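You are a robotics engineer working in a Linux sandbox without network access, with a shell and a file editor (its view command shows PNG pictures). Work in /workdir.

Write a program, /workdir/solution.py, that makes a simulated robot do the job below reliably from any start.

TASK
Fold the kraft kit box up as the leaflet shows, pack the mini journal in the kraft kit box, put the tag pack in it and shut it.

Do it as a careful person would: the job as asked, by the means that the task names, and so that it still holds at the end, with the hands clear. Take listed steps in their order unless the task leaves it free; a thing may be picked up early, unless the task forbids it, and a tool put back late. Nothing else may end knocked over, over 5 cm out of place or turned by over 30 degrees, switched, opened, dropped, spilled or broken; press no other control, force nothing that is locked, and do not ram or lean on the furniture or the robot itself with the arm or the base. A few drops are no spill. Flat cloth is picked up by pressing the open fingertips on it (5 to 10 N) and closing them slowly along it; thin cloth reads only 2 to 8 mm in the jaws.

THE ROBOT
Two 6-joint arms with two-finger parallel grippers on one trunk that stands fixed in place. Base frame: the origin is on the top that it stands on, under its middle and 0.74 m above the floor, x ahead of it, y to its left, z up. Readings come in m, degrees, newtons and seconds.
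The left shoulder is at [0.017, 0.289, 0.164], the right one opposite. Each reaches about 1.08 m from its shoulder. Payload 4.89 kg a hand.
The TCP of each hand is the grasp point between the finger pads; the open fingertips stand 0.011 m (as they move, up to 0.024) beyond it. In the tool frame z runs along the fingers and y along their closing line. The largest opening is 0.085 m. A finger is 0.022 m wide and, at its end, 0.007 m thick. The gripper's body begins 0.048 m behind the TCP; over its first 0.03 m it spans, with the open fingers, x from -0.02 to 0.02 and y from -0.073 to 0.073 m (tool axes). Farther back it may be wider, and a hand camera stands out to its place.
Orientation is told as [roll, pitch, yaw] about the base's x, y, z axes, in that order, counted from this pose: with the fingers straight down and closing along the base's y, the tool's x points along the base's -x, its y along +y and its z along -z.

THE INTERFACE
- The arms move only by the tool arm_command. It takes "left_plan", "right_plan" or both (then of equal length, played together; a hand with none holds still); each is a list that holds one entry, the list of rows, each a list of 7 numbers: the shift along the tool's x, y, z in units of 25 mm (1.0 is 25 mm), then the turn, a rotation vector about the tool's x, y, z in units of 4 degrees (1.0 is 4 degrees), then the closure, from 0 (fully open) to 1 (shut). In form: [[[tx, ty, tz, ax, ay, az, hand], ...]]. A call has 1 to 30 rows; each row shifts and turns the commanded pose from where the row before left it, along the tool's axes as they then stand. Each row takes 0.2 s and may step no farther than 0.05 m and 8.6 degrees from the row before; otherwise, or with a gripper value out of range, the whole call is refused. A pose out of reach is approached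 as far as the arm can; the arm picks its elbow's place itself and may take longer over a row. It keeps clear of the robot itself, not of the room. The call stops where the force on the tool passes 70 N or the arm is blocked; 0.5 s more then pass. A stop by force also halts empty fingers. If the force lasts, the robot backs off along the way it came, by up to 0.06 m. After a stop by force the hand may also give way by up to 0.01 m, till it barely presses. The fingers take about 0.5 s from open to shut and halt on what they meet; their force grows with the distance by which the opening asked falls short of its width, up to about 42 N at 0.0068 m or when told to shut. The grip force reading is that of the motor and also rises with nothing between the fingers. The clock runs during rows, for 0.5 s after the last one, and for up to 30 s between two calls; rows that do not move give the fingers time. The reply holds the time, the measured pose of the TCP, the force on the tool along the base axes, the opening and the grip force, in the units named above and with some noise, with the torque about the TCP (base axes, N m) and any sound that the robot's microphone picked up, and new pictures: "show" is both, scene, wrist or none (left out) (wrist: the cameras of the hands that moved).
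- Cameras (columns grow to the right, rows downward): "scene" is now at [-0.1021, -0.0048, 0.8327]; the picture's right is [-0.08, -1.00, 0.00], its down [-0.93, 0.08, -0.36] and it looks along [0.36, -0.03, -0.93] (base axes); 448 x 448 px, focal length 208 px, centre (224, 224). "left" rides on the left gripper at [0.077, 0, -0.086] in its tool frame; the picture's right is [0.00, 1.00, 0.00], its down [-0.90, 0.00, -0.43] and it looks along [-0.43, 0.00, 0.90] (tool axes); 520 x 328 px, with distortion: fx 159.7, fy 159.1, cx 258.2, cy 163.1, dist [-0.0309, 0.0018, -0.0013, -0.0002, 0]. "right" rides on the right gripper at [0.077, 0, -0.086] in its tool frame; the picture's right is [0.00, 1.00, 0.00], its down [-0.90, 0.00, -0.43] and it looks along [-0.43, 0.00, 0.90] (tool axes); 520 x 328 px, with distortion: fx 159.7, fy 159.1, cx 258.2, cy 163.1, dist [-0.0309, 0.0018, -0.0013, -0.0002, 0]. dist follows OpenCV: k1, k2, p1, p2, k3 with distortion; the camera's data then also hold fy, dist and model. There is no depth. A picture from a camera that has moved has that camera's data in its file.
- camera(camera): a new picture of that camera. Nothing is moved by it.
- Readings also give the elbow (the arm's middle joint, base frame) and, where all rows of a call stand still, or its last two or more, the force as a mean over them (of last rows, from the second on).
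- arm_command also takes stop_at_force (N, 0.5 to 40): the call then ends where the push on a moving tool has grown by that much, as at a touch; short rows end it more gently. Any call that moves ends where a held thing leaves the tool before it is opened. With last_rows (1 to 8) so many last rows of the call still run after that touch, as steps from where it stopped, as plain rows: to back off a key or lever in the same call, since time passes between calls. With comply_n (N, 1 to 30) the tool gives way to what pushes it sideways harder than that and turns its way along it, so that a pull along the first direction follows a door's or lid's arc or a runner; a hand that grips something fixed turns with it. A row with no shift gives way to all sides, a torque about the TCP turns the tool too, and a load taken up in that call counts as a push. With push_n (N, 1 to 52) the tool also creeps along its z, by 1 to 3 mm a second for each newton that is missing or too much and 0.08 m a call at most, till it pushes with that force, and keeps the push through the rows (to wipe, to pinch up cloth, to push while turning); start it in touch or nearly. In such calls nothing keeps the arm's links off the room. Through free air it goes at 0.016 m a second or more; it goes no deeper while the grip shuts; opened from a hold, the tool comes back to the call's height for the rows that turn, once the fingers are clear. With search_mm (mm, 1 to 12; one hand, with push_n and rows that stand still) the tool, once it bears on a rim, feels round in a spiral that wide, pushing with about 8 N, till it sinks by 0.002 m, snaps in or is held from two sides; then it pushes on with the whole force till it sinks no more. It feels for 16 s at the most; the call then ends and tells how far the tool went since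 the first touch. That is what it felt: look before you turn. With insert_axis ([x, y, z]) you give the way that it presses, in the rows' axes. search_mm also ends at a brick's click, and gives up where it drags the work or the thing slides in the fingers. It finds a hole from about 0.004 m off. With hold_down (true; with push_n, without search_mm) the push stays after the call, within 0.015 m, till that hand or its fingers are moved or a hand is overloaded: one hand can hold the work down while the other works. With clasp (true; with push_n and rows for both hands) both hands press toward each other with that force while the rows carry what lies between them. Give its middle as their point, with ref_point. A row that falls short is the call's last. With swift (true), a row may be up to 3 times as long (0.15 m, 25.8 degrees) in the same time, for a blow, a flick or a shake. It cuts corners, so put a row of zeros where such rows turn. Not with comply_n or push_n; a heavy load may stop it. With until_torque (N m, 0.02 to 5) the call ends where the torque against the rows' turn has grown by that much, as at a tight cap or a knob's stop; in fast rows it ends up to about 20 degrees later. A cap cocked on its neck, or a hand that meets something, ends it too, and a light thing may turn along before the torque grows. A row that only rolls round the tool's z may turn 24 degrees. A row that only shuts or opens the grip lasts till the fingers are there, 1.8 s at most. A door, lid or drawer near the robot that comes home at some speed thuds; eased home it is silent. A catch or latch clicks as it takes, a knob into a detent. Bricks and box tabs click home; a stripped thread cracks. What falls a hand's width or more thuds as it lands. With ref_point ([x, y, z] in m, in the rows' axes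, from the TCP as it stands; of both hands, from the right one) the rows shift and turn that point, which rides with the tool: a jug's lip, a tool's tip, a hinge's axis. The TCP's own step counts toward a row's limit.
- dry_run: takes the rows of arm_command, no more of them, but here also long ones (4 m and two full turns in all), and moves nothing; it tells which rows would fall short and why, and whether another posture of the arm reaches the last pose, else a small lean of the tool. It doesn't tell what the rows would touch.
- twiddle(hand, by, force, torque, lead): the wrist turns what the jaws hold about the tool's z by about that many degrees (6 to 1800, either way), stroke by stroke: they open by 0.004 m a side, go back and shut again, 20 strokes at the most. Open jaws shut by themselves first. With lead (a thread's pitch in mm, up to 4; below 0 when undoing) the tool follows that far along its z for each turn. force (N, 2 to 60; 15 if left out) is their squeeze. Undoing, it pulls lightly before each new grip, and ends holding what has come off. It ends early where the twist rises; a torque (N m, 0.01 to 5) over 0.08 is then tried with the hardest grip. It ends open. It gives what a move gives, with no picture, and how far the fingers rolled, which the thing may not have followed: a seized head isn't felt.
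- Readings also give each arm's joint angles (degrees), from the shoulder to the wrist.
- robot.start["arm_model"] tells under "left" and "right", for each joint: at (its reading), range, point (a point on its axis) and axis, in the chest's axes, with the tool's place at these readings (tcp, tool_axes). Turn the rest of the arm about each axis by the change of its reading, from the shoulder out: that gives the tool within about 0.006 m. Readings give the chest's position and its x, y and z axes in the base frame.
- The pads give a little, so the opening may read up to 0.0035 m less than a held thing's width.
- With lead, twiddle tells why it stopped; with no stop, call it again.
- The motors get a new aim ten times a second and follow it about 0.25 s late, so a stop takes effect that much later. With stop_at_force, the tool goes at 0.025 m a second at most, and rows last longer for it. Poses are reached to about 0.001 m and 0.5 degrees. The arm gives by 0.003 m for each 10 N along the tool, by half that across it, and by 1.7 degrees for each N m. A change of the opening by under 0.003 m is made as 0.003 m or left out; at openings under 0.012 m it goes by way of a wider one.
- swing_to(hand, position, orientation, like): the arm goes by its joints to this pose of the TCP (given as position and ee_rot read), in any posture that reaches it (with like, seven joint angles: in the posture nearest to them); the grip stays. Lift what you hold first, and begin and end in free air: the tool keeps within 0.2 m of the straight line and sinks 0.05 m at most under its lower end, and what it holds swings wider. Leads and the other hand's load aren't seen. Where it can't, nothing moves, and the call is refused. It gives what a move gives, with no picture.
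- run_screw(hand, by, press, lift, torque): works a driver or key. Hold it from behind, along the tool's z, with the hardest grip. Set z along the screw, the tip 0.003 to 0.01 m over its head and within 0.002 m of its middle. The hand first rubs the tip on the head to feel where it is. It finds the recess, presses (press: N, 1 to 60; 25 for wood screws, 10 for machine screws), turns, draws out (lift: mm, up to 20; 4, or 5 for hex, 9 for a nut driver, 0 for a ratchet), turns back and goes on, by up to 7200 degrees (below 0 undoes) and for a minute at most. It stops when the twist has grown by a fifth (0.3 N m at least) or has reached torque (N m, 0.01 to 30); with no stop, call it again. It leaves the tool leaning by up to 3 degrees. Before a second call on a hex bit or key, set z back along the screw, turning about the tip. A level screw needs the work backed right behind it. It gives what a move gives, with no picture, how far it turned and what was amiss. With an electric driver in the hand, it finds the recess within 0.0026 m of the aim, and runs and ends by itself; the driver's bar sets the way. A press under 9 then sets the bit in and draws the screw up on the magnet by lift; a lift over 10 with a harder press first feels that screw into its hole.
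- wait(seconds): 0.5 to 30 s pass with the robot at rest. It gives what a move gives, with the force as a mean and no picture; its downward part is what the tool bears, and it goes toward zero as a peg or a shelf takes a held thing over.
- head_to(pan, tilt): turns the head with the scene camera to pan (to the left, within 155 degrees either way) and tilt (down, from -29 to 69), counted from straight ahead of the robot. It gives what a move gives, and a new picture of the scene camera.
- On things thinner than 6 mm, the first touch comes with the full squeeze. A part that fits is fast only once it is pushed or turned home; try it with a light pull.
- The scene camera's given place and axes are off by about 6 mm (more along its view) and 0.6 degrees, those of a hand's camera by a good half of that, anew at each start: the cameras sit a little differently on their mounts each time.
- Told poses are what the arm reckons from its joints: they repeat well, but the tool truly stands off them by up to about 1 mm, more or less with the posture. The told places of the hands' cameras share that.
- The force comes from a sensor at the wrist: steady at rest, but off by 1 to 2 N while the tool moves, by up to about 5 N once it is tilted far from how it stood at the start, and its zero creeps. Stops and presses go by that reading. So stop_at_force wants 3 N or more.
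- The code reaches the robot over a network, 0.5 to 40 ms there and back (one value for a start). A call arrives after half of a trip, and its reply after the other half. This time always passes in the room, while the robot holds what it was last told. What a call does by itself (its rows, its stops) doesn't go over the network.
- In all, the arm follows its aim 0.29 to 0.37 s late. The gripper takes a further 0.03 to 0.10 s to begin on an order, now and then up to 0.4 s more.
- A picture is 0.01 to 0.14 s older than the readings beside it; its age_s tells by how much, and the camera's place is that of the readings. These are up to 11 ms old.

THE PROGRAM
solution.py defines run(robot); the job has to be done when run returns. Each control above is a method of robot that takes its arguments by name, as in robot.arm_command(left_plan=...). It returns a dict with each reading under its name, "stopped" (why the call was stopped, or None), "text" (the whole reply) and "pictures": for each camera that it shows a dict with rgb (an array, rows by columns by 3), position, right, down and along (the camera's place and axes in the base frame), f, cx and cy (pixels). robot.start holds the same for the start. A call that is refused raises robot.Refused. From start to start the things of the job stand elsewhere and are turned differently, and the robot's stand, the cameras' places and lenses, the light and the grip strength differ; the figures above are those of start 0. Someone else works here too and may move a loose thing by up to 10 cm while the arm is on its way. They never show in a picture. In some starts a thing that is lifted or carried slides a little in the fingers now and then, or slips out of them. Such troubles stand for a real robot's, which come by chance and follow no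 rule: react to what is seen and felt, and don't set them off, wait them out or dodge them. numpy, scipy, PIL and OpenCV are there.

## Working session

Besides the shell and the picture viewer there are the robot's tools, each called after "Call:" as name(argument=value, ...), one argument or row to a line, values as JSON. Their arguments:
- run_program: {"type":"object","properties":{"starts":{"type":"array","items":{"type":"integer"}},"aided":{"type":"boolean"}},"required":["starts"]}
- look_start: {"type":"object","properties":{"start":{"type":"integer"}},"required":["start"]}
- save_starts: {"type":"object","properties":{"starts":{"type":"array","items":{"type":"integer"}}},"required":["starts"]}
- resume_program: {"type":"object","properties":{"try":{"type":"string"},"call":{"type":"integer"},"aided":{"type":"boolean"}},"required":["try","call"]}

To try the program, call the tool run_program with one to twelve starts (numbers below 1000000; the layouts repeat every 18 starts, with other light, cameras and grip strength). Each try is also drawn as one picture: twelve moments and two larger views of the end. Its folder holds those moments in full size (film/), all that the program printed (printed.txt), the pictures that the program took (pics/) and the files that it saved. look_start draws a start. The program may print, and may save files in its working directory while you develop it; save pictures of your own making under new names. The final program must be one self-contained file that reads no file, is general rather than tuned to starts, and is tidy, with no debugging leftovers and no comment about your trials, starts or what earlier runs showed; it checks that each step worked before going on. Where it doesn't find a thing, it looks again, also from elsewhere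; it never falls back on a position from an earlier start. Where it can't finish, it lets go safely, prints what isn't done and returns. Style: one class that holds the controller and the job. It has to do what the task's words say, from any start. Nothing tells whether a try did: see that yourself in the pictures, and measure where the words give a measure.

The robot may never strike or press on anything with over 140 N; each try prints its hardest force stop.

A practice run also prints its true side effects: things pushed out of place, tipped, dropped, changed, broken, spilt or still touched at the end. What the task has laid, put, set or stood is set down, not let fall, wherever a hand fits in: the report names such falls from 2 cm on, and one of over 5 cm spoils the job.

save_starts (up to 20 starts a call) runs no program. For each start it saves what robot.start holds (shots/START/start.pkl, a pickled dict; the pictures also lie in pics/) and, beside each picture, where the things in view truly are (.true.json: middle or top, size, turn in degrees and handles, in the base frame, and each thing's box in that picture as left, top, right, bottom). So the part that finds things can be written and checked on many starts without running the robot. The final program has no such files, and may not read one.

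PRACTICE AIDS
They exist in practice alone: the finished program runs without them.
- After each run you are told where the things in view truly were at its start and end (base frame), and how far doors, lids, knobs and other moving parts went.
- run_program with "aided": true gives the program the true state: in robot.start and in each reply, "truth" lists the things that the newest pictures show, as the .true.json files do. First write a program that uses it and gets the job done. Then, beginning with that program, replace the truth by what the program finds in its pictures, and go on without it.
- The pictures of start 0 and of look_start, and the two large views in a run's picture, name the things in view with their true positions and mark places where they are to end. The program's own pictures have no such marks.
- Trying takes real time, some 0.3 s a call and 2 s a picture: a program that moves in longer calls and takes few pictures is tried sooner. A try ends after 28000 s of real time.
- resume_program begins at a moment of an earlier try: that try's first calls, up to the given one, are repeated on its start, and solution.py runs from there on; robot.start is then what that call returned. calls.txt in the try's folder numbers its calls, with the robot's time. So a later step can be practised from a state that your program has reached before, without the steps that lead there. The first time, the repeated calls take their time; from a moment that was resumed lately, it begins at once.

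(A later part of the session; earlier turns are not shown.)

```bash
cd /workdir; sed -n 342,640p solution.py
```

```text
class KitBoxPacker:
    def __init__(self, robot):
        self.robot = robot
        self.reply = robot.start
        self.aim = {hand: self.measured(hand) for hand in HANDS}
        self.mount_errors = {camera: np.zeros(6) for camera in (*HANDS, "scene")}
        self.calibrated = False
        self.box = None
        self.folds = dict.fromkeys(CREASES, 0.0)
        self.clicks = 0
        self.items = {}  # where each thing to be packed was last seen on the table
        self.packed = set()
        self.load = None  # the hand that carries a thing, and where it picked it up

    # ---------------------------------------------------------------- moving the hands

    def measured(self, hand):
        axes = Rotation.from_euler("xyz", self.reply[hand + "_ee_rot"], degrees=True).as_matrix() @ TOOL_DOWN
        opening = float(np.clip(self.width(hand), 0.0, FULL_OPENING))
        return np.array(self.reply[hand + "_position"]) * 1000 + axes[:, 2] * tip_reach(opening), axes, opening

    def width(self, hand):
        return self.reply[hand + "_width"] * 1000

    def trim(self, *hands):
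        """Counts further moves from where these hands stand; the openings asked for stay."""
        for hand in hands:
            tip, axes, width = self.measured(hand)
            opening = self.aim[hand][2]
            self.aim[hand] = (tip + axes[:, 2] * (tip_reach(opening) - tip_reach(width)), axes, opening)

    def note(self, reply):
        self.reply = reply
        self.clicks += reply["text"].count("click")

    def pause(self, seconds):
        self.note(self.robot.wait(seconds=seconds))

    def sample(self, paths, speed, spin):
        """One waypoint a row for each hand; the hands pass their n-th waypoints together."""
        tracks = {hand: [self.aim[hand]] for hand in paths}
        for n in range(max(map(len, paths.values()))):
            legs = {hand: (tracks[hand][-1], path[min(n, len(path) - 1)]) for hand, path in paths.items()}
            seconds = max(max(np.linalg.norm(end[0] - start[0]) / speed,
                              np.degrees(Rotation.from_matrix(start[1].T @ end[1]).magnitude()) / spin)
                          for start, end in legs.values())
            count = max(1, int(np.ceil(seconds / ROW_TIME - 1e-6)))
            for hand, (start, end) in legs.items():
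                tracks[hand] += [(start[0] + (end[0] - start[0]) * share, between(start[1], end[1], share),
                                  start[2] + (end[2] - start[2]) * share)
                                 for share in np.arange(1, count + 1) / count]
        return {hand: track[1:] for hand, track in tracks.items()}

    def rows(self, hand, track):
        poses = [(tip - axes[:, 2] * tip_reach(opening), axes, opening)
                 for tip, axes, opening in [self.aim[hand]] + track]
        return [[*map(float, before.T @ (tcp - start) / 25),
                 *map(float, np.degrees(Rotation.from_matrix(before.T @ axes).as_rotvec()) / 4),
                 float(np.clip(1 - opening / FULL_OPENING, 0, 1))]
                for (start, before, _), (tcp, axes, opening) in zip(poses, poses[1:])]

    def move(self, speed=120.0, spin=35.0, guard=None, push=None, **paths):
        """Runs the hands through their waypoints.

        A guard (N) ends the move at a touch, and tells so. With a push (N) the fingers keep
        pressing on what lies under them, till they are moved again.
        """
        tracks = self.sample(paths, min(speed, 25.0) if guard else speed, spin)
        options = {"stop_at_force": guard} if guard else {"push_n": push, "hold_down": True} if push else {}
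        length, done = len(next(iter(tracks.values()))), 0
        while done < length:
            part = {hand: track[done:done + 30] for hand, track in tracks.items()}
            self.note(self.robot.arm_command(**{hand + "_plan": [self.rows(hand, part[hand])] for hand in part}, **options))
            stop = self.reply["stopped"] or ""
            row = re.search(r"row (\d+)", stop)
            last = min(int(row.group(1)), 30) - 1 if row else -1
            self.aim.update({hand: part[hand][last] for hand in part})
            if not stop and "out of reach" not in self.reply["text"]:
                done += 30
                continue
            self.trim(*HANDS)
            if "left the tool" in stop and row and not self.load:  # card has only shifted between the pads
                done += last
            elif guard and stop and "left the tool" not in stop:
                return True
            else:
                raise RuntimeError(stop or "a hand could not reach its place")
        return False

    def grip(self, hand, opening):
        """Sets the opening with the fingertips kept in place, and gives the width read."""
        tip, axes, before = self.aim[hand]
        growth = tip_reach(opening) - tip_reach(before)  # closing fingers lengthen faster than the arm draws back
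        first = [self.backed(hand, growth)] * 3 if growth > 1.5 else []
        self.move(**{hand: first + [(tip, axes, opening)] * 4})
        return self.width(hand)

    def raised(self, hand, height):
        tip, axes, opening = self.aim[hand]
        return np.array([tip[0], tip[1], max(tip[2], height)]), axes, opening

    def backed(self, hand, distance):
        tip, axes, opening = self.aim[hand]
        return tip - distance * axes[:, 2], axes, opening

    def route(self, hand, goal, height):
        """Up to a height, then round the arm's foot to over the goal, without winding the wrist up."""
        start, foot = self.raised(hand, height), ARM_FOOT[hand]
        ends = [(np.linalg.norm(tip[:2] - foot), bearing(tip[:2] - foot), max(tip[2], height),
                 wrap(bearing(axes[:, 0]), wrist_roll_middle(hand, tip, axes))) for tip, axes, _ in (start, goal)]
        tilts = [turn(-end[3]) @ pose[1] for end, pose in zip(ends, (start, goal))]
        path = [start]
        for share in (0.25, 0.5, 0.75, 1.0):
            radius, angle, z, yaw = (1 - share) * np.array(ends[0]) + share * np.array(ends[1])
            tip = np.array([foot[0] + radius * cos(angle), foot[1] + radius * sin(angle), z])
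            path.append((tip, turn(yaw) @ between(*tilts, share), goal[2]))
        return path

    def travel(self, height=75.0, **goals):
        """Takes the hands over everything lower than a height, and feels the last of the way down."""
        paths = {hand: self.route(hand, goal, height) for hand, goal in goals.items()}
        for hand, (tip, axes, opening) in goals.items():
            paths[hand].append((np.array([tip[0], tip[1], max(tip[2], 55.0)]), axes, opening))
        self.move(speed=180.0, **paths)
        if any(tip[2] < 55 for tip, _, _ in goals.values()):
            self.descend(**goals)

    def descend(self, **goals):
        self.trim(*goals)
        if self.move(guard=12.0, **{hand: [goal] for hand, goal in goals.items()}):
            raise RuntimeError("a hand met something on its way down")

    def at(self, x, y, z, axes, opening=0.0):
        """A waypoint given in the box frame."""
        return on_table(self.box, (x, y, z)), turn(self.box[2]) @ axes, opening

    def resting(self, hand):
        return np.array([315.0, 275.0 * SIDE[hand], 160.0]), tool_axes(70 * SIDE[hand]), FULL_OPENING

    def reaching(self, hand, x, y, z, camera):
        """Shut fingers with their lowest corner at z; near the arm's foot the wrist leans away from it."""
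        out = np.array([x, y]) - ARM_FOOT[hand]
        lean = np.degrees(np.arcsin(np.clip((NEAREST_WRIST - np.linalg.norm(out)) / WRIST_TO_TIP, 0, 0.7)))
        axes = tool_axes(camera, lean, bearing(out))
        return np.array([x, y, z + np.abs(axes[2, :2]) @ (EDGE, 4.0)]), axes, 0.0

    def let_go(self):
        """Puts back what is being carried, frees both hands and lifts them clear."""
        if self.load:
            (hand, source), self.load = self.load, None
            if self.width(hand) > source[2] + 2.5:
                self.move(speed=90.0, **{hand: self.route(hand, source, CARRY)})
                self.move(guard=4.0, **{hand: [source]})
        self.aim = {hand: self.measured(hand) for hand in HANDS}
        for hand in sorted(HANDS, key=lambda hand: -self.aim[hand][0][2]):  # the lower one may hold the box down
            width = self.aim[hand][2]
            self.grip(hand, min(FULL_OPENING, width + 14) if width > 1.5 else 0.0)
            self.move(speed=50.0, **{hand: [self.backed(hand, 65.0)]})
        self.move(**{hand: [self.raised(hand, self.headroom())] for hand in HANDS})

    # ---------------------------------------------------------------- looking

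    def look(self, *cameras):
        self.pause(0.5)
        return [make_view(camera, self.robot.camera(camera=camera)["pictures"][camera]) for camera in cameras]

    def headroom(self, *shapes):
        """A height at which the fingertips pass over the box as it stands, or may stand."""
        return max(rim[:, 2].max() for shape in (self.folds, *shapes) for rim, _ in box_faces(shape)) + 35

    def overviews(self):
        """Yields pictures of the whole table, from other places each time."""
        for x, y, z, camera in ((240, 150, 280, 180), (300, 260, 260, 110), (330, 110, 330, 150)):
            self.travel(height=330.0, **{hand: (np.array([x, y * SIDE[hand], z], float),
                                                tool_axes(camera * SIDE[hand]), FULL_OPENING) for hand in HANDS})
            yield self.look(*HANDS, "scene")

    def fit_box(self, views, place, shape, loose=()):
        """The share of the box's outline that agrees with the views, its place and its loose creases."""
        names = [name for name in CREASES if shape[name] or name in loose]
        fitted, share = fit_outline(
            [view for view in views if view.camera in HANDS],
            lambda numbers: (placed_faces(numbers, box_faces(dict(zip(names, numbers[3:])))), self.mount_errors),
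            [*place, *(shape[name] for name in names)], [8, 8, 3, *(8 if name in loose else 1.5 for name in names)],
            COLOUR[BOX], (14, 7, 3, 2) if self.calibrated else (14, 7, 4))
        return share, fitted[:3], {**shape, **{name: angle for name, angle in zip(names, fitted[3:]) if name in loose}}

    def find_box(self, shapes=None, views=None):
        """Searches the table for the box, which has one of these shapes."""
        shapes = shapes or [self.folds]
        for views in itertools.chain([views] if views else [], self.overviews()):
            place, score = search_table(views, self.mount_errors, BOX, box_faces(shapes[0]))
            if not self.calibrated:
                if score > 0.65:
                    self.box = self.fit_box(views, place, shapes[0])[1]
                    return
                continue
            places = [place] + [self.box + (x, y, 0) for x in range(-80, 81, 40) for y in range(-80, 81, 40)]
            share, place, _ = max((self.fit_box(views, place, shape) for place in places for shape in shapes),
                                  key=lambda fit: fit[0])
            if share > 0.45:
                self.box = place
                return
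        raise RuntimeError("the box is not to be seen")

    def look_at_box(self, goal=None):
        """Measures the box from both sides; each crease in the goal may or may not have got there."""
        goal = goal or {}
        choices = [(angle, self.folds[name]) if abs(angle - self.folds[name]) > 20 else (angle,)
                   for name, angle in goal.items()]
        shapes = [{**self.folds, **dict(zip(goal, angles))} for angles in itertools.product(*choices)]
        for _ in range(2):
            self.travel(height=self.headroom(*shapes), **{
                hand: self.at(0, 105 * SIDE[hand], 170, tool_axes(90 * SIDE[hand]), FULL_OPENING) for hand in HANDS})
            views = self.look(*HANDS)
            fits = [self.fit_box(views, self.box, shape, goal) for shape in shapes]
            # Where the views leave it open, a crease is taken to be where it was bent to.
            merits = [card_covered(views, placed_faces(place, box_faces(fitted)), self.mount_errors)
                      + 35 * sum(shape[name] == angle for name, angle in goal.items())
                      for shape, (_, place, fitted) in zip(shapes, fits)]
            share, place, fitted = fits[int(np.argmax(merits))]
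            if share > 0.5:
                self.box, self.folds = place, fitted
                return views
            self.find_box([self.folds] + shapes[:len(shapes) > 1])
        raise RuntimeError("the box does not have the shape expected")

    def calibrate(self):
        """Finds how the hand cameras sit on their mounts from views of the flat blank, all round."""
        views = []
        for hand in HANDS:
            self.travel(height=120.0, **{OTHER[hand]: self.resting(OTHER[hand])})
            for camera, x, z in ((180, 0, 150), (90, -30, 200), (90, 60, 110), (30, 10, 150)):
                camera *= SIDE[hand]
                self.travel(height=110.0, **{hand: self.at(x - 45 * cos(camera), -45 * sin(camera), z,
                                                           tool_axes(camera), FULL_OPENING)})
                views += self.look(hand)
        flat = box_faces({})
        fitted, share = fit_outline(
            views, lambda numbers: (placed_faces(numbers, flat), {"left": numbers[3:9], "right": numbers[9:]}),
            [*self.box, *np.zeros(12)], [10, 10, 4] + 2 * [3, 3, 5, 0.5, 0.5, 0.5], COLOUR[BOX], (12, 6, 3, 2))
        if share < 0.65:
            raise RuntimeError("the views of the blank do not agree")
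        self.box = fitted[:3]
        self.mount_errors.update(left=fitted[3:9], right=fitted[9:])
        self.calibrated = True

    def spot_item(self, name, views):
        """Takes a thing's place on the table from the views, if it is clearly in them."""
        faces = item_faces(name)
        place, score = search_table(views, self.mount_errors, name, faces)
        if score < 0.55:
            return False
        nearest = min(views, key=lambda view: np.linalg.norm(view.origin - (*place[:2], 0)))
        self.items[name] = fit_outline([nearest], lambda numbers: (placed_faces(numbers, faces), self.mount_errors),
                                       place, [6, 6, 8], COLOUR[name], (6, 3, 2))[0]
        return True

    def nearer_hand(self, name):
        return "left" if self.items[name][1] > 0 else "right"

    def find_item(self, name):
        """Looks for a thing from beside the box, and failing that from farther off."""
        hand = self.nearer_hand(name)
        self.travel(height=self.headroom(), **{hand: self.resting(hand)})
        if not any(self.spot_item(name, views) for views in itertools.chain([self.look(hand)], self.overviews())):
            raise RuntimeError(f"the {name} is not to be seen")

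    def survey(self):
        self.items = {}
        for views in self.overviews():
            if all([self.spot_item(name, views) for name in ITEM_SIZE if name not in self.items]):
                return self.find_box(views=views)
        raise RuntimeError("the things to be packed are not to be seen")

    # ---------------------------------------------------------------- making room

    def parking_spot(self, hand):
        """Beside the stations and the blank, and where the hand can later pick a thing up."""
        rim = np.vstack([rim for rim, _ in placed_faces(self.box, box_faces(self.folds))])
        for y in np.arange(275.0, 340.0, 10.0) * SIDE[hand]:
            if np.linalg.norm(rim[:, :2] - (305.0, y), axis=1).min() > 105:
                break
        return np.array([305.0, y])

    def drag(self, hand, top, path):
        """Presses a fingertip on a thing of this height, and draws it along a path that is given on the table."""
        path = [(tip + (top - 2.2) * UP, axes, opening) for tip, axes, opening in path]
        self.travel(height=self.headroom() + 40, **{hand: (path[0][0] + 55 * UP, *path[0][1:])})
        self.trim(hand)
        if self.move(guard=5.0, **{hand: [(path[0][0] + 6 * UP, *path[0][1:])]}):  # it leans on something
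            above = (self.aim[hand][0] - path[0][0])[2] * UP
            self.move(speed=10.0, push=6.0, **{hand: [(tip + above, axes, opening) for tip, axes, opening in path]})
            self.trim(hand)
        else:
            self.move(speed=8.0, **{hand: path[:1]})
            self.move(speed=35.0, **{hand: path[1:]})
        self.move(speed=60.0, **{hand: [self.raised(hand, 70)]})
```

```bash
cd /workdir; sed -n 930,1159p solution.py
```

```text
        self.move(speed=70.0, **{hand: [astride(angle, depth=np.interp(angle, (72, 90), (21, depth)))
                                        for angle in np.linspace(start, 90, 8)]})
        self.move(speed=50.0, **{hand: [astride(90, opening, depth) for opening in (40, 20, 0, 0, 0)]})
        if not 1.5 < self.width(hand) < 5.0:
            raise RuntimeError("the lid is not between the fingers")

    def fold_wing(self, hand):
        """Sweeps a wing round its crease, while the other hand holds the lid upright."""
        side, holder, slant, depth = SIDE[hand], OTHER[hand], 30.0, 46.0
        astride = partial(self.astride_lid, holder, slant)

        def finger(angle, gap=0.0, z=130.0):
            clear = CARD / 2 + EDGE + gap
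            return self.at(-69 + 26 * sin(angle) - clear * cos(angle), side * (82 + 26 * cos(angle) + clear * sin(angle)), z,
                           tool_axes(side * (180 - angle), 12 * abs(cos(angle))))

        self.stand_lid(holder, slant, depth)
        try:
            self.leave_wall(hand)
            self.move(**{hand: [finger(90, 30, 140), finger(45, 25), finger(0, 12)]})
            self.trim(hand)
            if self.move(guard=13.0, **{hand: [finger(angle) for angle in np.linspace(0, 172, 13)]}):
                raise RuntimeError("the wing does not give")
            self.pause(5.5)
            self.move(speed=50.0, **{hand: [finger(angle) for angle in range(150, 89, -15)] + [finger(90, 30, 140)]})
        finally:  # the lid's spring would push a free tray across the table; the lid may have slid in the pinch
            self.take_wall(hand, 5 * side, 22, 20, opening=60.0)
            self.move(speed=50.0, **{holder: [astride(90, opening, depth) for opening in (20, 40, 60)]})
            self.move(speed=70.0, **{holder: [astride(angle) for angle in (75, 60, 48)] + [astride(45, gap=12)]})
            self.leave_wall(hand)

    def fold_flap(self):
        """Pinches the flap of the upright lid and bends it, as the lid goes back."""
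        def on_flap(angle, bend, opening=0.0, back=0.0):
            lean = angle - 90 + bend
            return self.at(-69 - 167 * cos(angle) + (7.5 + back) * sin(lean), 45,
                           CARD / 2 + 167 * sin(angle) + (7.5 + back) * cos(lean), tool_axes(90, lean, 0), opening)

        self.stand_lid("left", 0.0, 21.0)
        self.move(speed=60.0, spin=20.0, left=[on_flap(90 - 44 * share, 102 * share) for share in np.linspace(0.1, 1, 10)])
        self.pause(3)
        self.move(speed=60.0, spin=25.0, left=[on_flap(45, bend) for bend in (85, 70, 57)])
        self.grip("left", 26.0)
        self.move(speed=80.0, left=[on_flap(45, 57, 26, 55)])
        self.slide_box(PACK_STATION, -55, 22, 20)

    # ---------------------------------------------------------------- packing and shutting

    def carry_in(self, name):
        """Picks a thing up by its long sides and sets it down on its seat in the box."""
        _, width, _ = ITEM_SIZE[name]
        self.find_item(name)
        if np.linalg.norm(self.items[name][:2] - self.parking_spot(self.nearer_hand(name))) > 45:
            self.park(name)
        hand, place = self.nearer_hand(name), self.items[name]
        self.travel(height=self.headroom(), **{OTHER[hand]: self.resting(OTHER[hand])})
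        middle = wrist_roll_middle(hand, np.array([*place[:2], 0]), TOOL_DOWN)
        axes = tool_axes(middle + (place[2] - middle + 90) % 180 - 90)
        self.travel(**{hand: (np.array([*place[:2], 3.0]), axes, FULL_OPENING - 5)})
        self.grip(hand, width + 4)
        squeeze = width - 6
        if abs(self.grip(hand, squeeze) - width + 1) > 3:
            raise RuntimeError(f"the {name} is not between the fingers")

        self.load = (hand, self.aim[hand])
        seat = np.array(ITEM_SEAT[name])
        self.move(speed=90.0, **{hand: self.route(hand, self.at(*seat, CARRY, tool_axes(180), squeeze), CARRY)})
        held, score = search_box(self.look(hand), self.mount_errors, name, self.box, CARRY - 3)
        if self.width(hand) < width - 4:
            raise RuntimeError(f"the {name} has slipped out of the fingers")
        if score > 0.45:  # it may sit off the middle of the fingers
            seat[0] += np.clip(seat[0] - held[0], -30, 30)
        self.move(speed=40.0, **{hand: [self.at(*seat, CARRY, tool_axes(180), squeeze)]})
        self.trim(hand)
        if self.move(guard=4.0, **{hand: [self.at(*seat, 14, tool_axes(180), squeeze)]}) and self.aim[hand][0][2] > 30:
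            raise RuntimeError(f"the {name} has met the rim of the box")
        self.move(speed=8.0, guard=4.0, **{hand: [self.at(*seat, 4, tool_axes(180), squeeze)]})
        self.load = None
        self.grip(hand, width + 8)
        self.move(speed=80.0, **{hand: [self.raised(hand, 75)]})

    def slide_to_seat(self, name, place):
        """Slides a thing within the box with a fingertip on its top."""
        hand = "left" if ITEM_SEAT[name][1] > 0 else "right"
        self.take_wall(OTHER[hand], -50 * SIDE[hand], 24, 15)
        self.drag(hand, CARD + ITEM_SIZE[name][2], [self.at(x, y, 0, tool_axes(90 * SIDE[hand] + heading))
                                                    for x, y, heading in np.linspace(place, (*ITEM_SEAT[name], 0), 4)])
        self.leave_wall(OTHER[hand])

    def pack(self, name):
        """Brings a thing into the box, till it is seen to lie clear of where the wings and the flap go."""
        for _ in range(5):
            views = self.look_at_box()
            place, score, level = max(((*search_box(views, self.mount_errors, name, self.box, level), level)
                                       for level in (CARD, 16.0, 29.0, 42.0)), key=lambda found: found[1])
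            inside = score > 0.5 and abs(place[0]) < 70 and abs(place[1]) < 92
            extent = np.abs(on_table(place, item_faces(name)[0][0])).max(axis=0)
            if inside and level == CARD and extent[0] < 56 and extent[1] < 75 and abs(place[1] - ITEM_SEAT[name][1]) < 7:
                self.packed.add(name)
                return
            if inside:
                self.slide_to_seat(name, place)
            elif score > 0.5:
                self.items[name] = np.array([*on_table(self.box, (*place[:2], 0))[:2], self.box[2] + place[2]])
                self.park(name)
            else:
                self.bring_to(PACK_STATION)
                self.carry_in(name)
        raise RuntimeError(f"the {name} does not lie in its place")

    def check_packing(self):
        for name in ITEM_SIZE:
            self.pack(name)

    def backstop(self, x, z, y=0.0):
        """Shut fingers behind the box, by the face that they turn to it."""
        return self.at(x - EDGE, y, z, tool_axes(180))

    def lid_angle(self):
        """From upright; the shut lid has 90 degrees."""
        return self.folds["back wall"] + self.folds["lid"] - 90

    def shut(self):
        """One finger pushes the lid over and keeps it down, while the other curls the flap in behind the front wall."""
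        jaws = partial(self.jaws, 0)

        def astride(wall, lid, flap=None, inward=0.0, gap=0.0):
            x, z = -69 - 39 * cos(wall) + 128 * sin(lid), CARD / 2 + 39 * sin(wall) + 128 * cos(lid)
            slope = max(lid, 0.0)
            rear_x, rear_z = x - 18 * sin(slope) - 1.5 * cos(slope) - gap, z - 18 * cos(slope) + 1.5 * sin(slope)
            if flap is None:
                return jaws(rear_x, rear_z, rear_x + 80, rear_z)
            return jaws(rear_x, rear_z, x + 13 * sin(lid + flap) - 1.5 * cos(lid + flap) - inward,
                        z + 13 * cos(lid + flap) + 1.5 * sin(lid + flap))

        wall, lid = self.folds["back wall"], self.lid_angle()
        swing = np.linspace((wall, lid), (min(90.0, wall + 0.55 * (42 - lid)), 42.0), 7)
        self.take_wall("left", 48, 27, 40)
        self.travel(height=self.headroom(), right=astride(wall, lid, gap=15))
        self.move(speed=80.0, right=[astride(*angles) for angles in swing])
        self.grip("left", 30.0)
        self.move(left=[self.backed("left", 90)] + [
            self.backstop(*spot) for spot in ((-40, 70, 150), (-105, 70, 130), (-105, 70), (-105, 15))])
        self.move(speed=25.0, left=[self.backstop(-69.5, 15)])
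        self.move(speed=40.0, right=[astride(90, angle) for angle in (52, 61, 70)])
        for pose in ((70, 58, 0), (70, 80, 2), (72, 103, 4), (77, 103, 4), (81, 101, 3)):
            self.move(speed=25.0, spin=15.0, right=[astride(90, *pose)])
        self.move(speed=20.0, spin=15.0, right=[jaws(39, 56, 66, 49)])
        self.move(speed=20.0, spin=15.0, right=[jaws(39, 50, 90, 48), jaws(39, 42, 90, 36)])
        self.move(speed=10.0, right=[jaws(39, 41, 80, 36), jaws(39, 41, 71, 36)])  # squares the box against the backstop
        self.pause(5)
        self.move(speed=12.0, right=[jaws(39, 41, 79, 36), jaws(39, 52, 79, 47)])
        self.move(speed=40.0, right=[jaws(39, 90, 79, 90)], left=[self.backstop(-90, 20)])

    def seat_lid(self):
        """Presses the lid's edge and the front wall's top down together, and checks that the lid stays there."""
        self.travel(height=self.headroom(), right=self.resting("right"), left=self.pin("left", 65, 0, level=70))
        self.move(speed=15.0, left=[self.pin("left", 65, 0, push=42, level=42)])
        self.pause(3)
        self.move(speed=20.0, left=[self.raised("left", 60)])
        self.look_at_box({"lid": 92.0})
        if self.lid_angle() < 85:
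            raise RuntimeError("the lid stays ajar")

    # ---------------------------------------------------------------- the job

    def fold(self, station, action, goal):
        """Makes a fold at its station, and checks that its creases stay near the angles of the goal."""
        self.bring_to(station)
        try:
            action()
        except (RuntimeError, self.robot.Refused):
            self.let_go()
            self.look_at_box(goal)
            self.make_room()
            raise
        self.look_at_box(goal)
        for name, angle in goal.items():
            if self.folds[name] < angle - 13:
                raise RuntimeError(f"the {name} stays at {self.folds[name]:.0f} degrees")

    def steps(self):
        def fold(station, action, *arguments, **goal):
            return partial(self.fold, station, partial(action, *arguments),
                           {name.replace("_", " "): angle for name, angle in goal.items()})

        return [
            ("find the things and make room for the folding", self.prepare),
            ("fold the right side up", fold(FRONT_STATION, self.fold_side, "right", right_side=85)),
            ("fold the left side up", fold(FRONT_STATION, self.fold_side, "left", left_side=85)),
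            ("fold the right front ear in", fold(FRONT_STATION, self.fold_ear, "right", 1, right_front_ear=85, right_side=78)),
            ("fold the left front ear in", fold(FRONT_STATION, self.fold_ear, "left", 1, left_front_ear=85, left_side=78)),
            ("set the sides upright", fold(FRONT_STATION, self.straighten_sides, left_side=86, right_side=86)),
            ("fold the front wall up", fold(FRONT_STATION, self.raise_front_wall, front_wall=49, wall_top=62, inner_wall=10)),
            ("lock the inner wall", fold(FRONT_STATION, self.roll_inner_wall, front_wall=89)),
            ("fold the right back ear in", fold(BACK_STATION, self.fold_ear, "right", -1, right_back_ear=87, right_side=88)),
            ("fold the left back ear in", fold(BACK_STATION, self.fold_ear, "left", -1, left_back_ear=87, left_side=88)),
            ("fold the back wall up", fold(BACK_STATION, self.raise_back_wall, back_wall=45)),
            ("fold the lid's right wing in", fold(BACK_STATION, self.fold_wing, "right", right_wing=96, back_wall=45)),
            ("fold the lid's left wing in", fold(BACK_STATION, self.fold_wing, "left", left_wing=96, back_wall=45)),
            ("fold the lid's flap in", fold(BACK_STATION, self.fold_flap, flap=56, back_wall=45)),
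            ("pack the mini journal", partial(self.pack, "mini journal")),
            ("put the tag pack in", partial(self.pack, "tag pack")),
            ("make sure that both lie clear of the lid", self.check_packing),
            ("shut the box", fold(PACK_STATION, self.shut, back_wall=87, lid=92, flap=90)),
            ("press the lid home", self.seat_lid),
        ]

    def attempt(self, what, step):
        for _ in range(4):
            try:
                step()
                return True
            except (RuntimeError, self.robot.Refused) as trouble:
                print(f"Trying to {what}: {trouble}.")
                with contextlib.suppress(RuntimeError, self.robot.Refused):
                    self.let_go()
        return False

    def do_job(self):
        steps = self.steps()
        while steps and self.attempt(*steps[0]):
            steps.pop(0)
        self.attempt("take the hands clear", lambda: self.travel(
            height=self.headroom(), **{hand: self.resting(hand) for hand in HANDS}))
        print("Not done: " + "; ".join(what for what, _ in steps) + "." if steps else "The box is folded, packed and shut.")


def run(robot):
    KitBoxPacker(robot).do_job()
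```

```bash
cd /workdir; ls runs/099_start1290/pics | tr '\n' ' '; echo; wc -l runs/099_start1290/calls.txt; tail -75 runs/099_start1290/calls.txt | cut -c1-150
```

```text
000_left.json 000_left.png 000_right.json 000_right.png 000_scene.json 000_scene.png 004_left.json 004_left.png 005_right.json 005_right.png 006_scene.json 006_scene.png 018_right.json 018_right.png 028_left.json 028_left.png 040_left.json 040_left.png 041_right.json 041_right.png 042_scene.json 042_scene.png 047_left.json 047_left.png 051_left.json 051_left.png 054_left.json 054_left.png 058_left.json 058_left.png 063_right.json 063_right.png 067_right.json 067_right.png 070_right.json 070_right.png 074_right.json 074_right.png 088_left.json 088_left.png 089_right.json 089_right.png 103_left.json 103_left.png 104_right.json 104_right.png 116_left.json 116_left.png 117_right.json 117_right.png 129_left.json 129_left.png 130_right.json 130_right.png 139_left.json 139_left.png 140_right.json 140_right.png 162_left.json 162_left.png 163_right.json 163_right.png 197_left.json 197_left.png 198_right.json 198_right.png 211_left.json 211_left.png 212_right.json 212_right.png 223_left.json 223_left.png 224_right.json 224_right.png 235_left.json 235_left.png 236_right.json 236_right.png 257_left.json 257_left.png 258_right.json 258_right.png 288_left.json 288_left.png 289_right.json 289_right.png 318_left.json 318_left.png 319_right.json 319_right.png 339_left.json 339_left.png 340_right.json 340_right.png 344_left.json 344_left.png 345_right.json 345_right.png 348_right.json 348_right.png 356_right.json 356_right.png 365_left.json 365_left.png 366_right.json 366_right.png 369_left.json 369_left.png 370_right.json 370_right.png 373_left.json 373_left.png 382_left.json 382_left.png 390_left.json 390_left.png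 391_right.json 391_right.png 394_left.json 394_left.png 397_left.json 397_left.png 398_right.json 398_right.png 399_scene.json 399_scene.png 402_left.json 402_left.png 403_right.json 403_right.png 404_scene.json 404_scene.png 407_left.json 407_left.png 408_right.json 408_right.png 409_scene.json 409_scene.png 417_left.json 417_left.png 418_right.json 418_right.png 421_left.json 421_left.png 422_right.json 422_right.png 425_left.json 425_left.png 426_right.json 426_right.png 451_left.json 451_left.png 452_right.json 452_right.png 459_left.json 459_left.png 460_right.json 460_right.png 
412 runs/099_start1290/calls.txt
338 736.1 s arm_command
339 737.6 s arm_command
340 739.2 s arm_command
341 744.1 s arm_command
342 745.1 s wait
343 745.1 s camera
344 745.2 s camera
345 749.5 s arm_command
346 750.5 s wait
347 750.5 s camera
348 756.1 s arm_command
349 757.1 s wait
350 757.1 s camera
351 757.1 s camera
352 757.2 s camera
353 761.4 s arm_command
354 762.4 s wait
355 762.4 s camera
356 762.4 s camera
357 762.5 s camera
358 765.7 s arm_command
359 766.7 s wait
360 766.7 s camera
361 766.7 s camera
362 766.8 s camera
363 768.6 s arm_command
364 770.6 s arm_command
365 772.1 s arm_command
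366 774.2 s arm_command
367 775.1 s arm_command
368 779.4 s arm_command
369 780.4 s wait
370 780.4 s camera
371 780.5 s camera
372 784.0 s arm_command
373 785.0 s wait
374 785.0 s camera
375 785.0 s camera
376 788.6 s arm_command
377 789.6 s wait
378 789.6 s camera
379 789.6 s camera
380 794.7 s arm_command
381 797.6 s arm_command
382 799.3 s arm_command
383 802.4 s arm_command
384 806.6 s arm_command
385 808.3 s arm_command
386 815.0 s arm_command
387 817.3 s arm_command
388 819.8 s arm_command
389 821.7 s arm_command
390 823.8 s arm_command
391 826.2 s arm_command
392 827.5 s arm_command
393 828.6 s arm_command
394 830.9 s arm_command
395 833.1 s arm_command
396 835.0 s arm_command
397 840.5 s wait
398 842.6 s arm_command
399 844.5 s arm_command
400 850.0 s arm_command
401 851.0 s wait
402 851.0 s camera
403 851.1 s camera
404 858.6 s arm_command
405 862.5 s arm_command
406 866.0 s wait
407 868.1 s arm_command
408 870.8 s arm_command
409 871.8 s wait
410 871.8 s camera
411 871.9 s camera
412 875.1 s arm_command
```

```bash
cd /workdir; python3 - <<'E'
from PIL import Image, ImageDraw
d='runs/099_start1290/pics/'
names=['390_left','391_right','417_left','418_right','421_left','422_right']
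W,H=520,328
im=Image.new('RGB',(W*2*3//2,H*3*3//2))
for i,n in enumerate(names):
    p=Image.open(d+n+'.png').convert('RGB').resize((W*3//2,H*3//2),Image.LANCZOS)
    ImageDraw.Draw(p).text((5,5),n,fill=(255,0,0))
    im.paste(p,((i%2)*W*3//2,(i//2)*H*3//2))
im.save('z.png')
E
ls runs/099_start1232/pics | grep png | tail -42 | tr '\n' ' '; sed -n 48,200p solution.py; ls dev
```

```text
163_left.png 164_right.png 198_left.png 199_right.png 212_left.png 213_right.png 224_left.png 225_right.png 236_left.png 237_right.png 258_left.png 259_right.png 289_left.png 290_right.png 319_left.png 320_right.png 340_left.png 341_right.png 344_left.png 345_right.png 349_right.png 362_left.png 363_right.png 367_right.png 375_right.png 384_right.png 392_left.png 393_right.png 396_left.png 397_right.png 400_left.png 409_left.png 417_left.png 418_right.png 421_left.png 422_right.png 425_left.png 426_right.png 450_left.png 451_right.png 459_left.png 460_right.png 

def cos(angle):
    return np.cos(np.radians(angle))


def sin(angle):
    return np.sin(np.radians(angle))


def wrap(angle, middle=0.0):
    return (angle - middle + 180.0) % 360.0 - 180.0 + middle


def bearing(vector):
    return np.degrees(np.arctan2(vector[1], vector[0]))


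def turn(angle, axis=UP):
    return Rotation.from_rotvec(np.radians(angle) * np.asarray(axis, float)).as_matrix()


def between(first, second, share):
    """The orientation that lies this share of the way from the first to the second."""
    whole = Rotation.from_matrix(first.T @ second).as_rotvec()
    return first @ Rotation.from_rotvec(share * whole).as_matrix()


def tool_axes(camera, lean=0.0, toward=None):
    """Fingers down, the camera at one bearing, the wrist leaning toward that or another one."""
    toward = camera if toward is None else toward
    return turn(lean, (-sin(toward), cos(toward), 0)) @ turn(camera + 180) @ TOOL_DOWN


def tip_reach(opening):
    """How far the fingertips stand beyond the TCP."""
    return np.sqrt(57.0 ** 2 - (opening / 2 - 5.9) ** 2) - 32.7


def wrist_roll_middle(hand, tip, axes):
    """The camera's bearing at which the last joint stands in the middle of its range."""
    out = (tip - axes[:, 2] * WRIST_TO_TIP)[:2] - ARM_FOOT[hand]
    return bearing(out) + SIDE[hand] * (180 + np.degrees(np.arcsin(min(1.0, WRIST_OFFSET / np.linalg.norm(out)))))


def on_table(place, points):
    """Points given in the frame of a thing, in the robot's frame."""
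    return np.asarray(points, float) @ turn(place[2]).T + (place[0], place[1], 0.0)


# ------------------------------------------------------------------------ the shapes of the things

CARD = 3.0
# Each panel of the flat blank: what it hangs on, and its corners anticlockwise, the crease first.
# A name with "left" has a mirror image, "right".
BLANK = {
    "base": (None, [(-69, -86.5), (69, -86.5), (69, 86.5), (-69, 86.5)]),
    "left side": ("base", [(-65.7, 86.5), (65.7, 86.5), (65.7, 125.5), (-65.7, 125.5)]),
    "left front ear": ("left side", [(65.7, 123.7), (65.7, 91), (116.2, 91), (116.2, 113), (97, 123.7)]),
    "left back ear": ("left side", [(-65.7, 91), (-65.7, 123.7), (-94, 123.7), (-112, 113), (-112, 91)]),
    "front wall": ("base", [(69, 88), (69, -88), (108, -88), (108, 88)]),
    "wall top": ("front wall", [(108, 83.3), (108, -83.3), (115, -83.3), (115, 83.3)]),
    "inner wall": ("wall top", [(115, 83.3), (115, -83.3), (152.5, -81.3), (152.5, -64), (155.4, -62), (155.4, -32),
                                (152.5, -30), (152.5, 30), (155.4, 32), (155.4, 62), (152.5, 64), (152.5, 81.3)]),
    "back wall": ("base", [(-69, -88), (-69, 88), (-108, 88), (-108, -88)]),
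    "lid": ("back wall", [(-108, -82), (-108, 82), (-236, 82), (-236, -82)]),
    "left wing": ("lid", [(-228.5, 82), (-112, 82), (-122, 96), (-134, 106.3), (-150, 112.9), (-217.5, 112.9)]),
    "flap": ("lid", [(-236, -78.5), (-236, 78.5), (-266.2, 64.5), (-266.2, -64.5)]),
}
BLANK.update({name.replace("left", "right"): (parent.replace("left", "right"),
                                              [(x, -y) for x, y in corners[1::-1] + corners[:1:-1]])
              for name, (parent, corners) in list(BLANK.items()) if "left" in name})
CREASES = [name for name in BLANK if name != "base"]

BOX = "kraft kit box"
ITEM_SIZE = {"mini journal": (82.0, 57.0, 17.0), "tag pack": (85.0, 50.0, 16.5)}
# Colours as log(red / green) and log(blue / green), counted from the grey of the table.
COLOUR = {BOX: (0.16, -0.255), "mini journal": (0.27, -0.235), "tag pack": (-0.13, -0.078)}


def dotted(corners, spacing=6.0):
    corners = np.array(corners, float)
    return np.vstack([np.linspace(start, end, int(np.ceil(np.linalg.norm(end - start) / spacing)), endpoint=False)
                      for start, end in zip(corners, np.roll(corners, -1, axis=0))])


FLAT_RIMS = {name: dotted([(x, y, CARD / 2) for x, y in corners]) for name, (_, corners) in BLANK.items()}


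def box_faces(folds):
    """Each panel's rim and half its thickness as a vector, with the creases at these angles."""
    placed = {}
    for name, (parent, corners) in BLANK.items():
        if parent is None:
            placed[name] = (np.eye(3), np.zeros(3))
            continue
        start, end = (np.array([*corner, CARD / 2]) for corner in corners[:2])
        fold = turn(folds.get(name, 0.0), (end - start) / np.linalg.norm(end - start))
        axes, origin = placed[parent]
        placed[name] = (axes @ fold, origin + axes @ (start - fold @ start))
    return [(FLAT_RIMS[name] @ axes.T + origin, axes[:, 2] * CARD / 2) for name, (axes, origin) in placed.items()]


def item_faces(name, level=0.0):
    length, width, height = ITEM_SIZE[name]
    low = np.array([(-length, -width, 0), (length, -width, 0), (length, width, 0), (-length, width, 0)]) / 2 + level * UP
    high = low + height * UP
    faces = [low, high] + [(low[n - 1], low[n], high[n], high[n - 1]) for n in range(4)]
    return [(dotted(face, 4.0), np.zeros(3)) for face in faces]


def placed_faces(place, faces):
    return [(on_table(place, rim), turn(place[2]) @ half) for rim, half in faces]


def rim_points(faces):
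    return (np.vstack([(rim + np.roll(rim, -1, axis=0)) / 2 for rim, _ in faces]),
            np.vstack([np.tile(half, (len(rim), 1)) for rim, half in faces]))


# ------------------------------------------------------------------------ pictures

def make_view(camera, picture):
    """A picture with its camera, and the colours in it counted from the table's grey."""
    rgb = picture["rgb"].astype(np.float32) + 3
    soft = cv2.GaussianBlur(rgb, (0, 0), 0.8)
    chroma = np.log(soft[..., ::2] / soft[..., 1:2])
    grey = np.zeros(2)
    for limit in (0.2, 0.12, 0.06):
        near = (np.linalg.norm(chroma - grey, axis=2) < limit) & (soft[..., 1] > np.percentile(soft, 40))
        grey = np.median(chroma[near], axis=0) if near.any() else grey
    rgb[..., ::2] /= np.exp(grey).astype(np.float32)
    return SimpleNamespace(camera=camera, picture=picture, rgb=rgb, chroma=(chroma - grey).astype(np.float32),
                           lit=soft.max(axis=2) > 0.2 * np.percentile(soft, 95),
                           origin=np.multiply(picture["position"], 1000))


def project(view, points, mount_errors):
    picture, mount_error = view.picture, mount_errors[view.camera]
    local = (points - view.origin) @ np.array([picture["right"], picture["down"], picture["along"]]).T - mount_error[:3]
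    local = local @ Rotation.from_rotvec(np.radians(mount_error[3:])).as_matrix()
    depth = np.maximum(local[..., 2], 1.0)
    x, y = np.clip(local[..., 0] / depth, -2.5, 2.5), np.clip(local[..., 1] / depth, -2.5, 2.5)
    k1, k2, p1, p2, k3 = picture.get("dist", np.zeros(5))
    r2 = x * x + y * y
    scale = 1 + r2 * (k1 + r2 * (k2 + r2 * k3))
    x, y = x * scale + 2 * p1 * x * y + p2 * (r2 + 2 * x * x), y * scale + p1 * (r2 + 2 * y * y) + 2 * p2 * x * y
    return np.stack([picture["cx"] + picture["f"] * x, picture["cy"] + picture.get("fy", picture["f"]) * y], axis=-1)


def read(image, pixels):
    pixels = pixels.astype(np.float32)
    return cv2.remap(image.astype(np.float32), pixels[..., 0], pixels[..., 1], cv2.INTER_LINEAR)
e1.py
e10.py
e11.py
e12.py
e13.py
e14.py
e15.py
e16.py
e17.py
e18.py
e2.py
e3.py
e4.py
e5.py
e6.py
e7.py
e8.py
e9.py
e_fold_v2.py
g_pack_v2.py
lg.sh
lib.py
mk.sh
mont.py
solution_067.py
src_066
src_067fix
src_086
src_090
src_097
src_v1
st1.py
st2.py
st3.py
t.py
top.py
util.py
```

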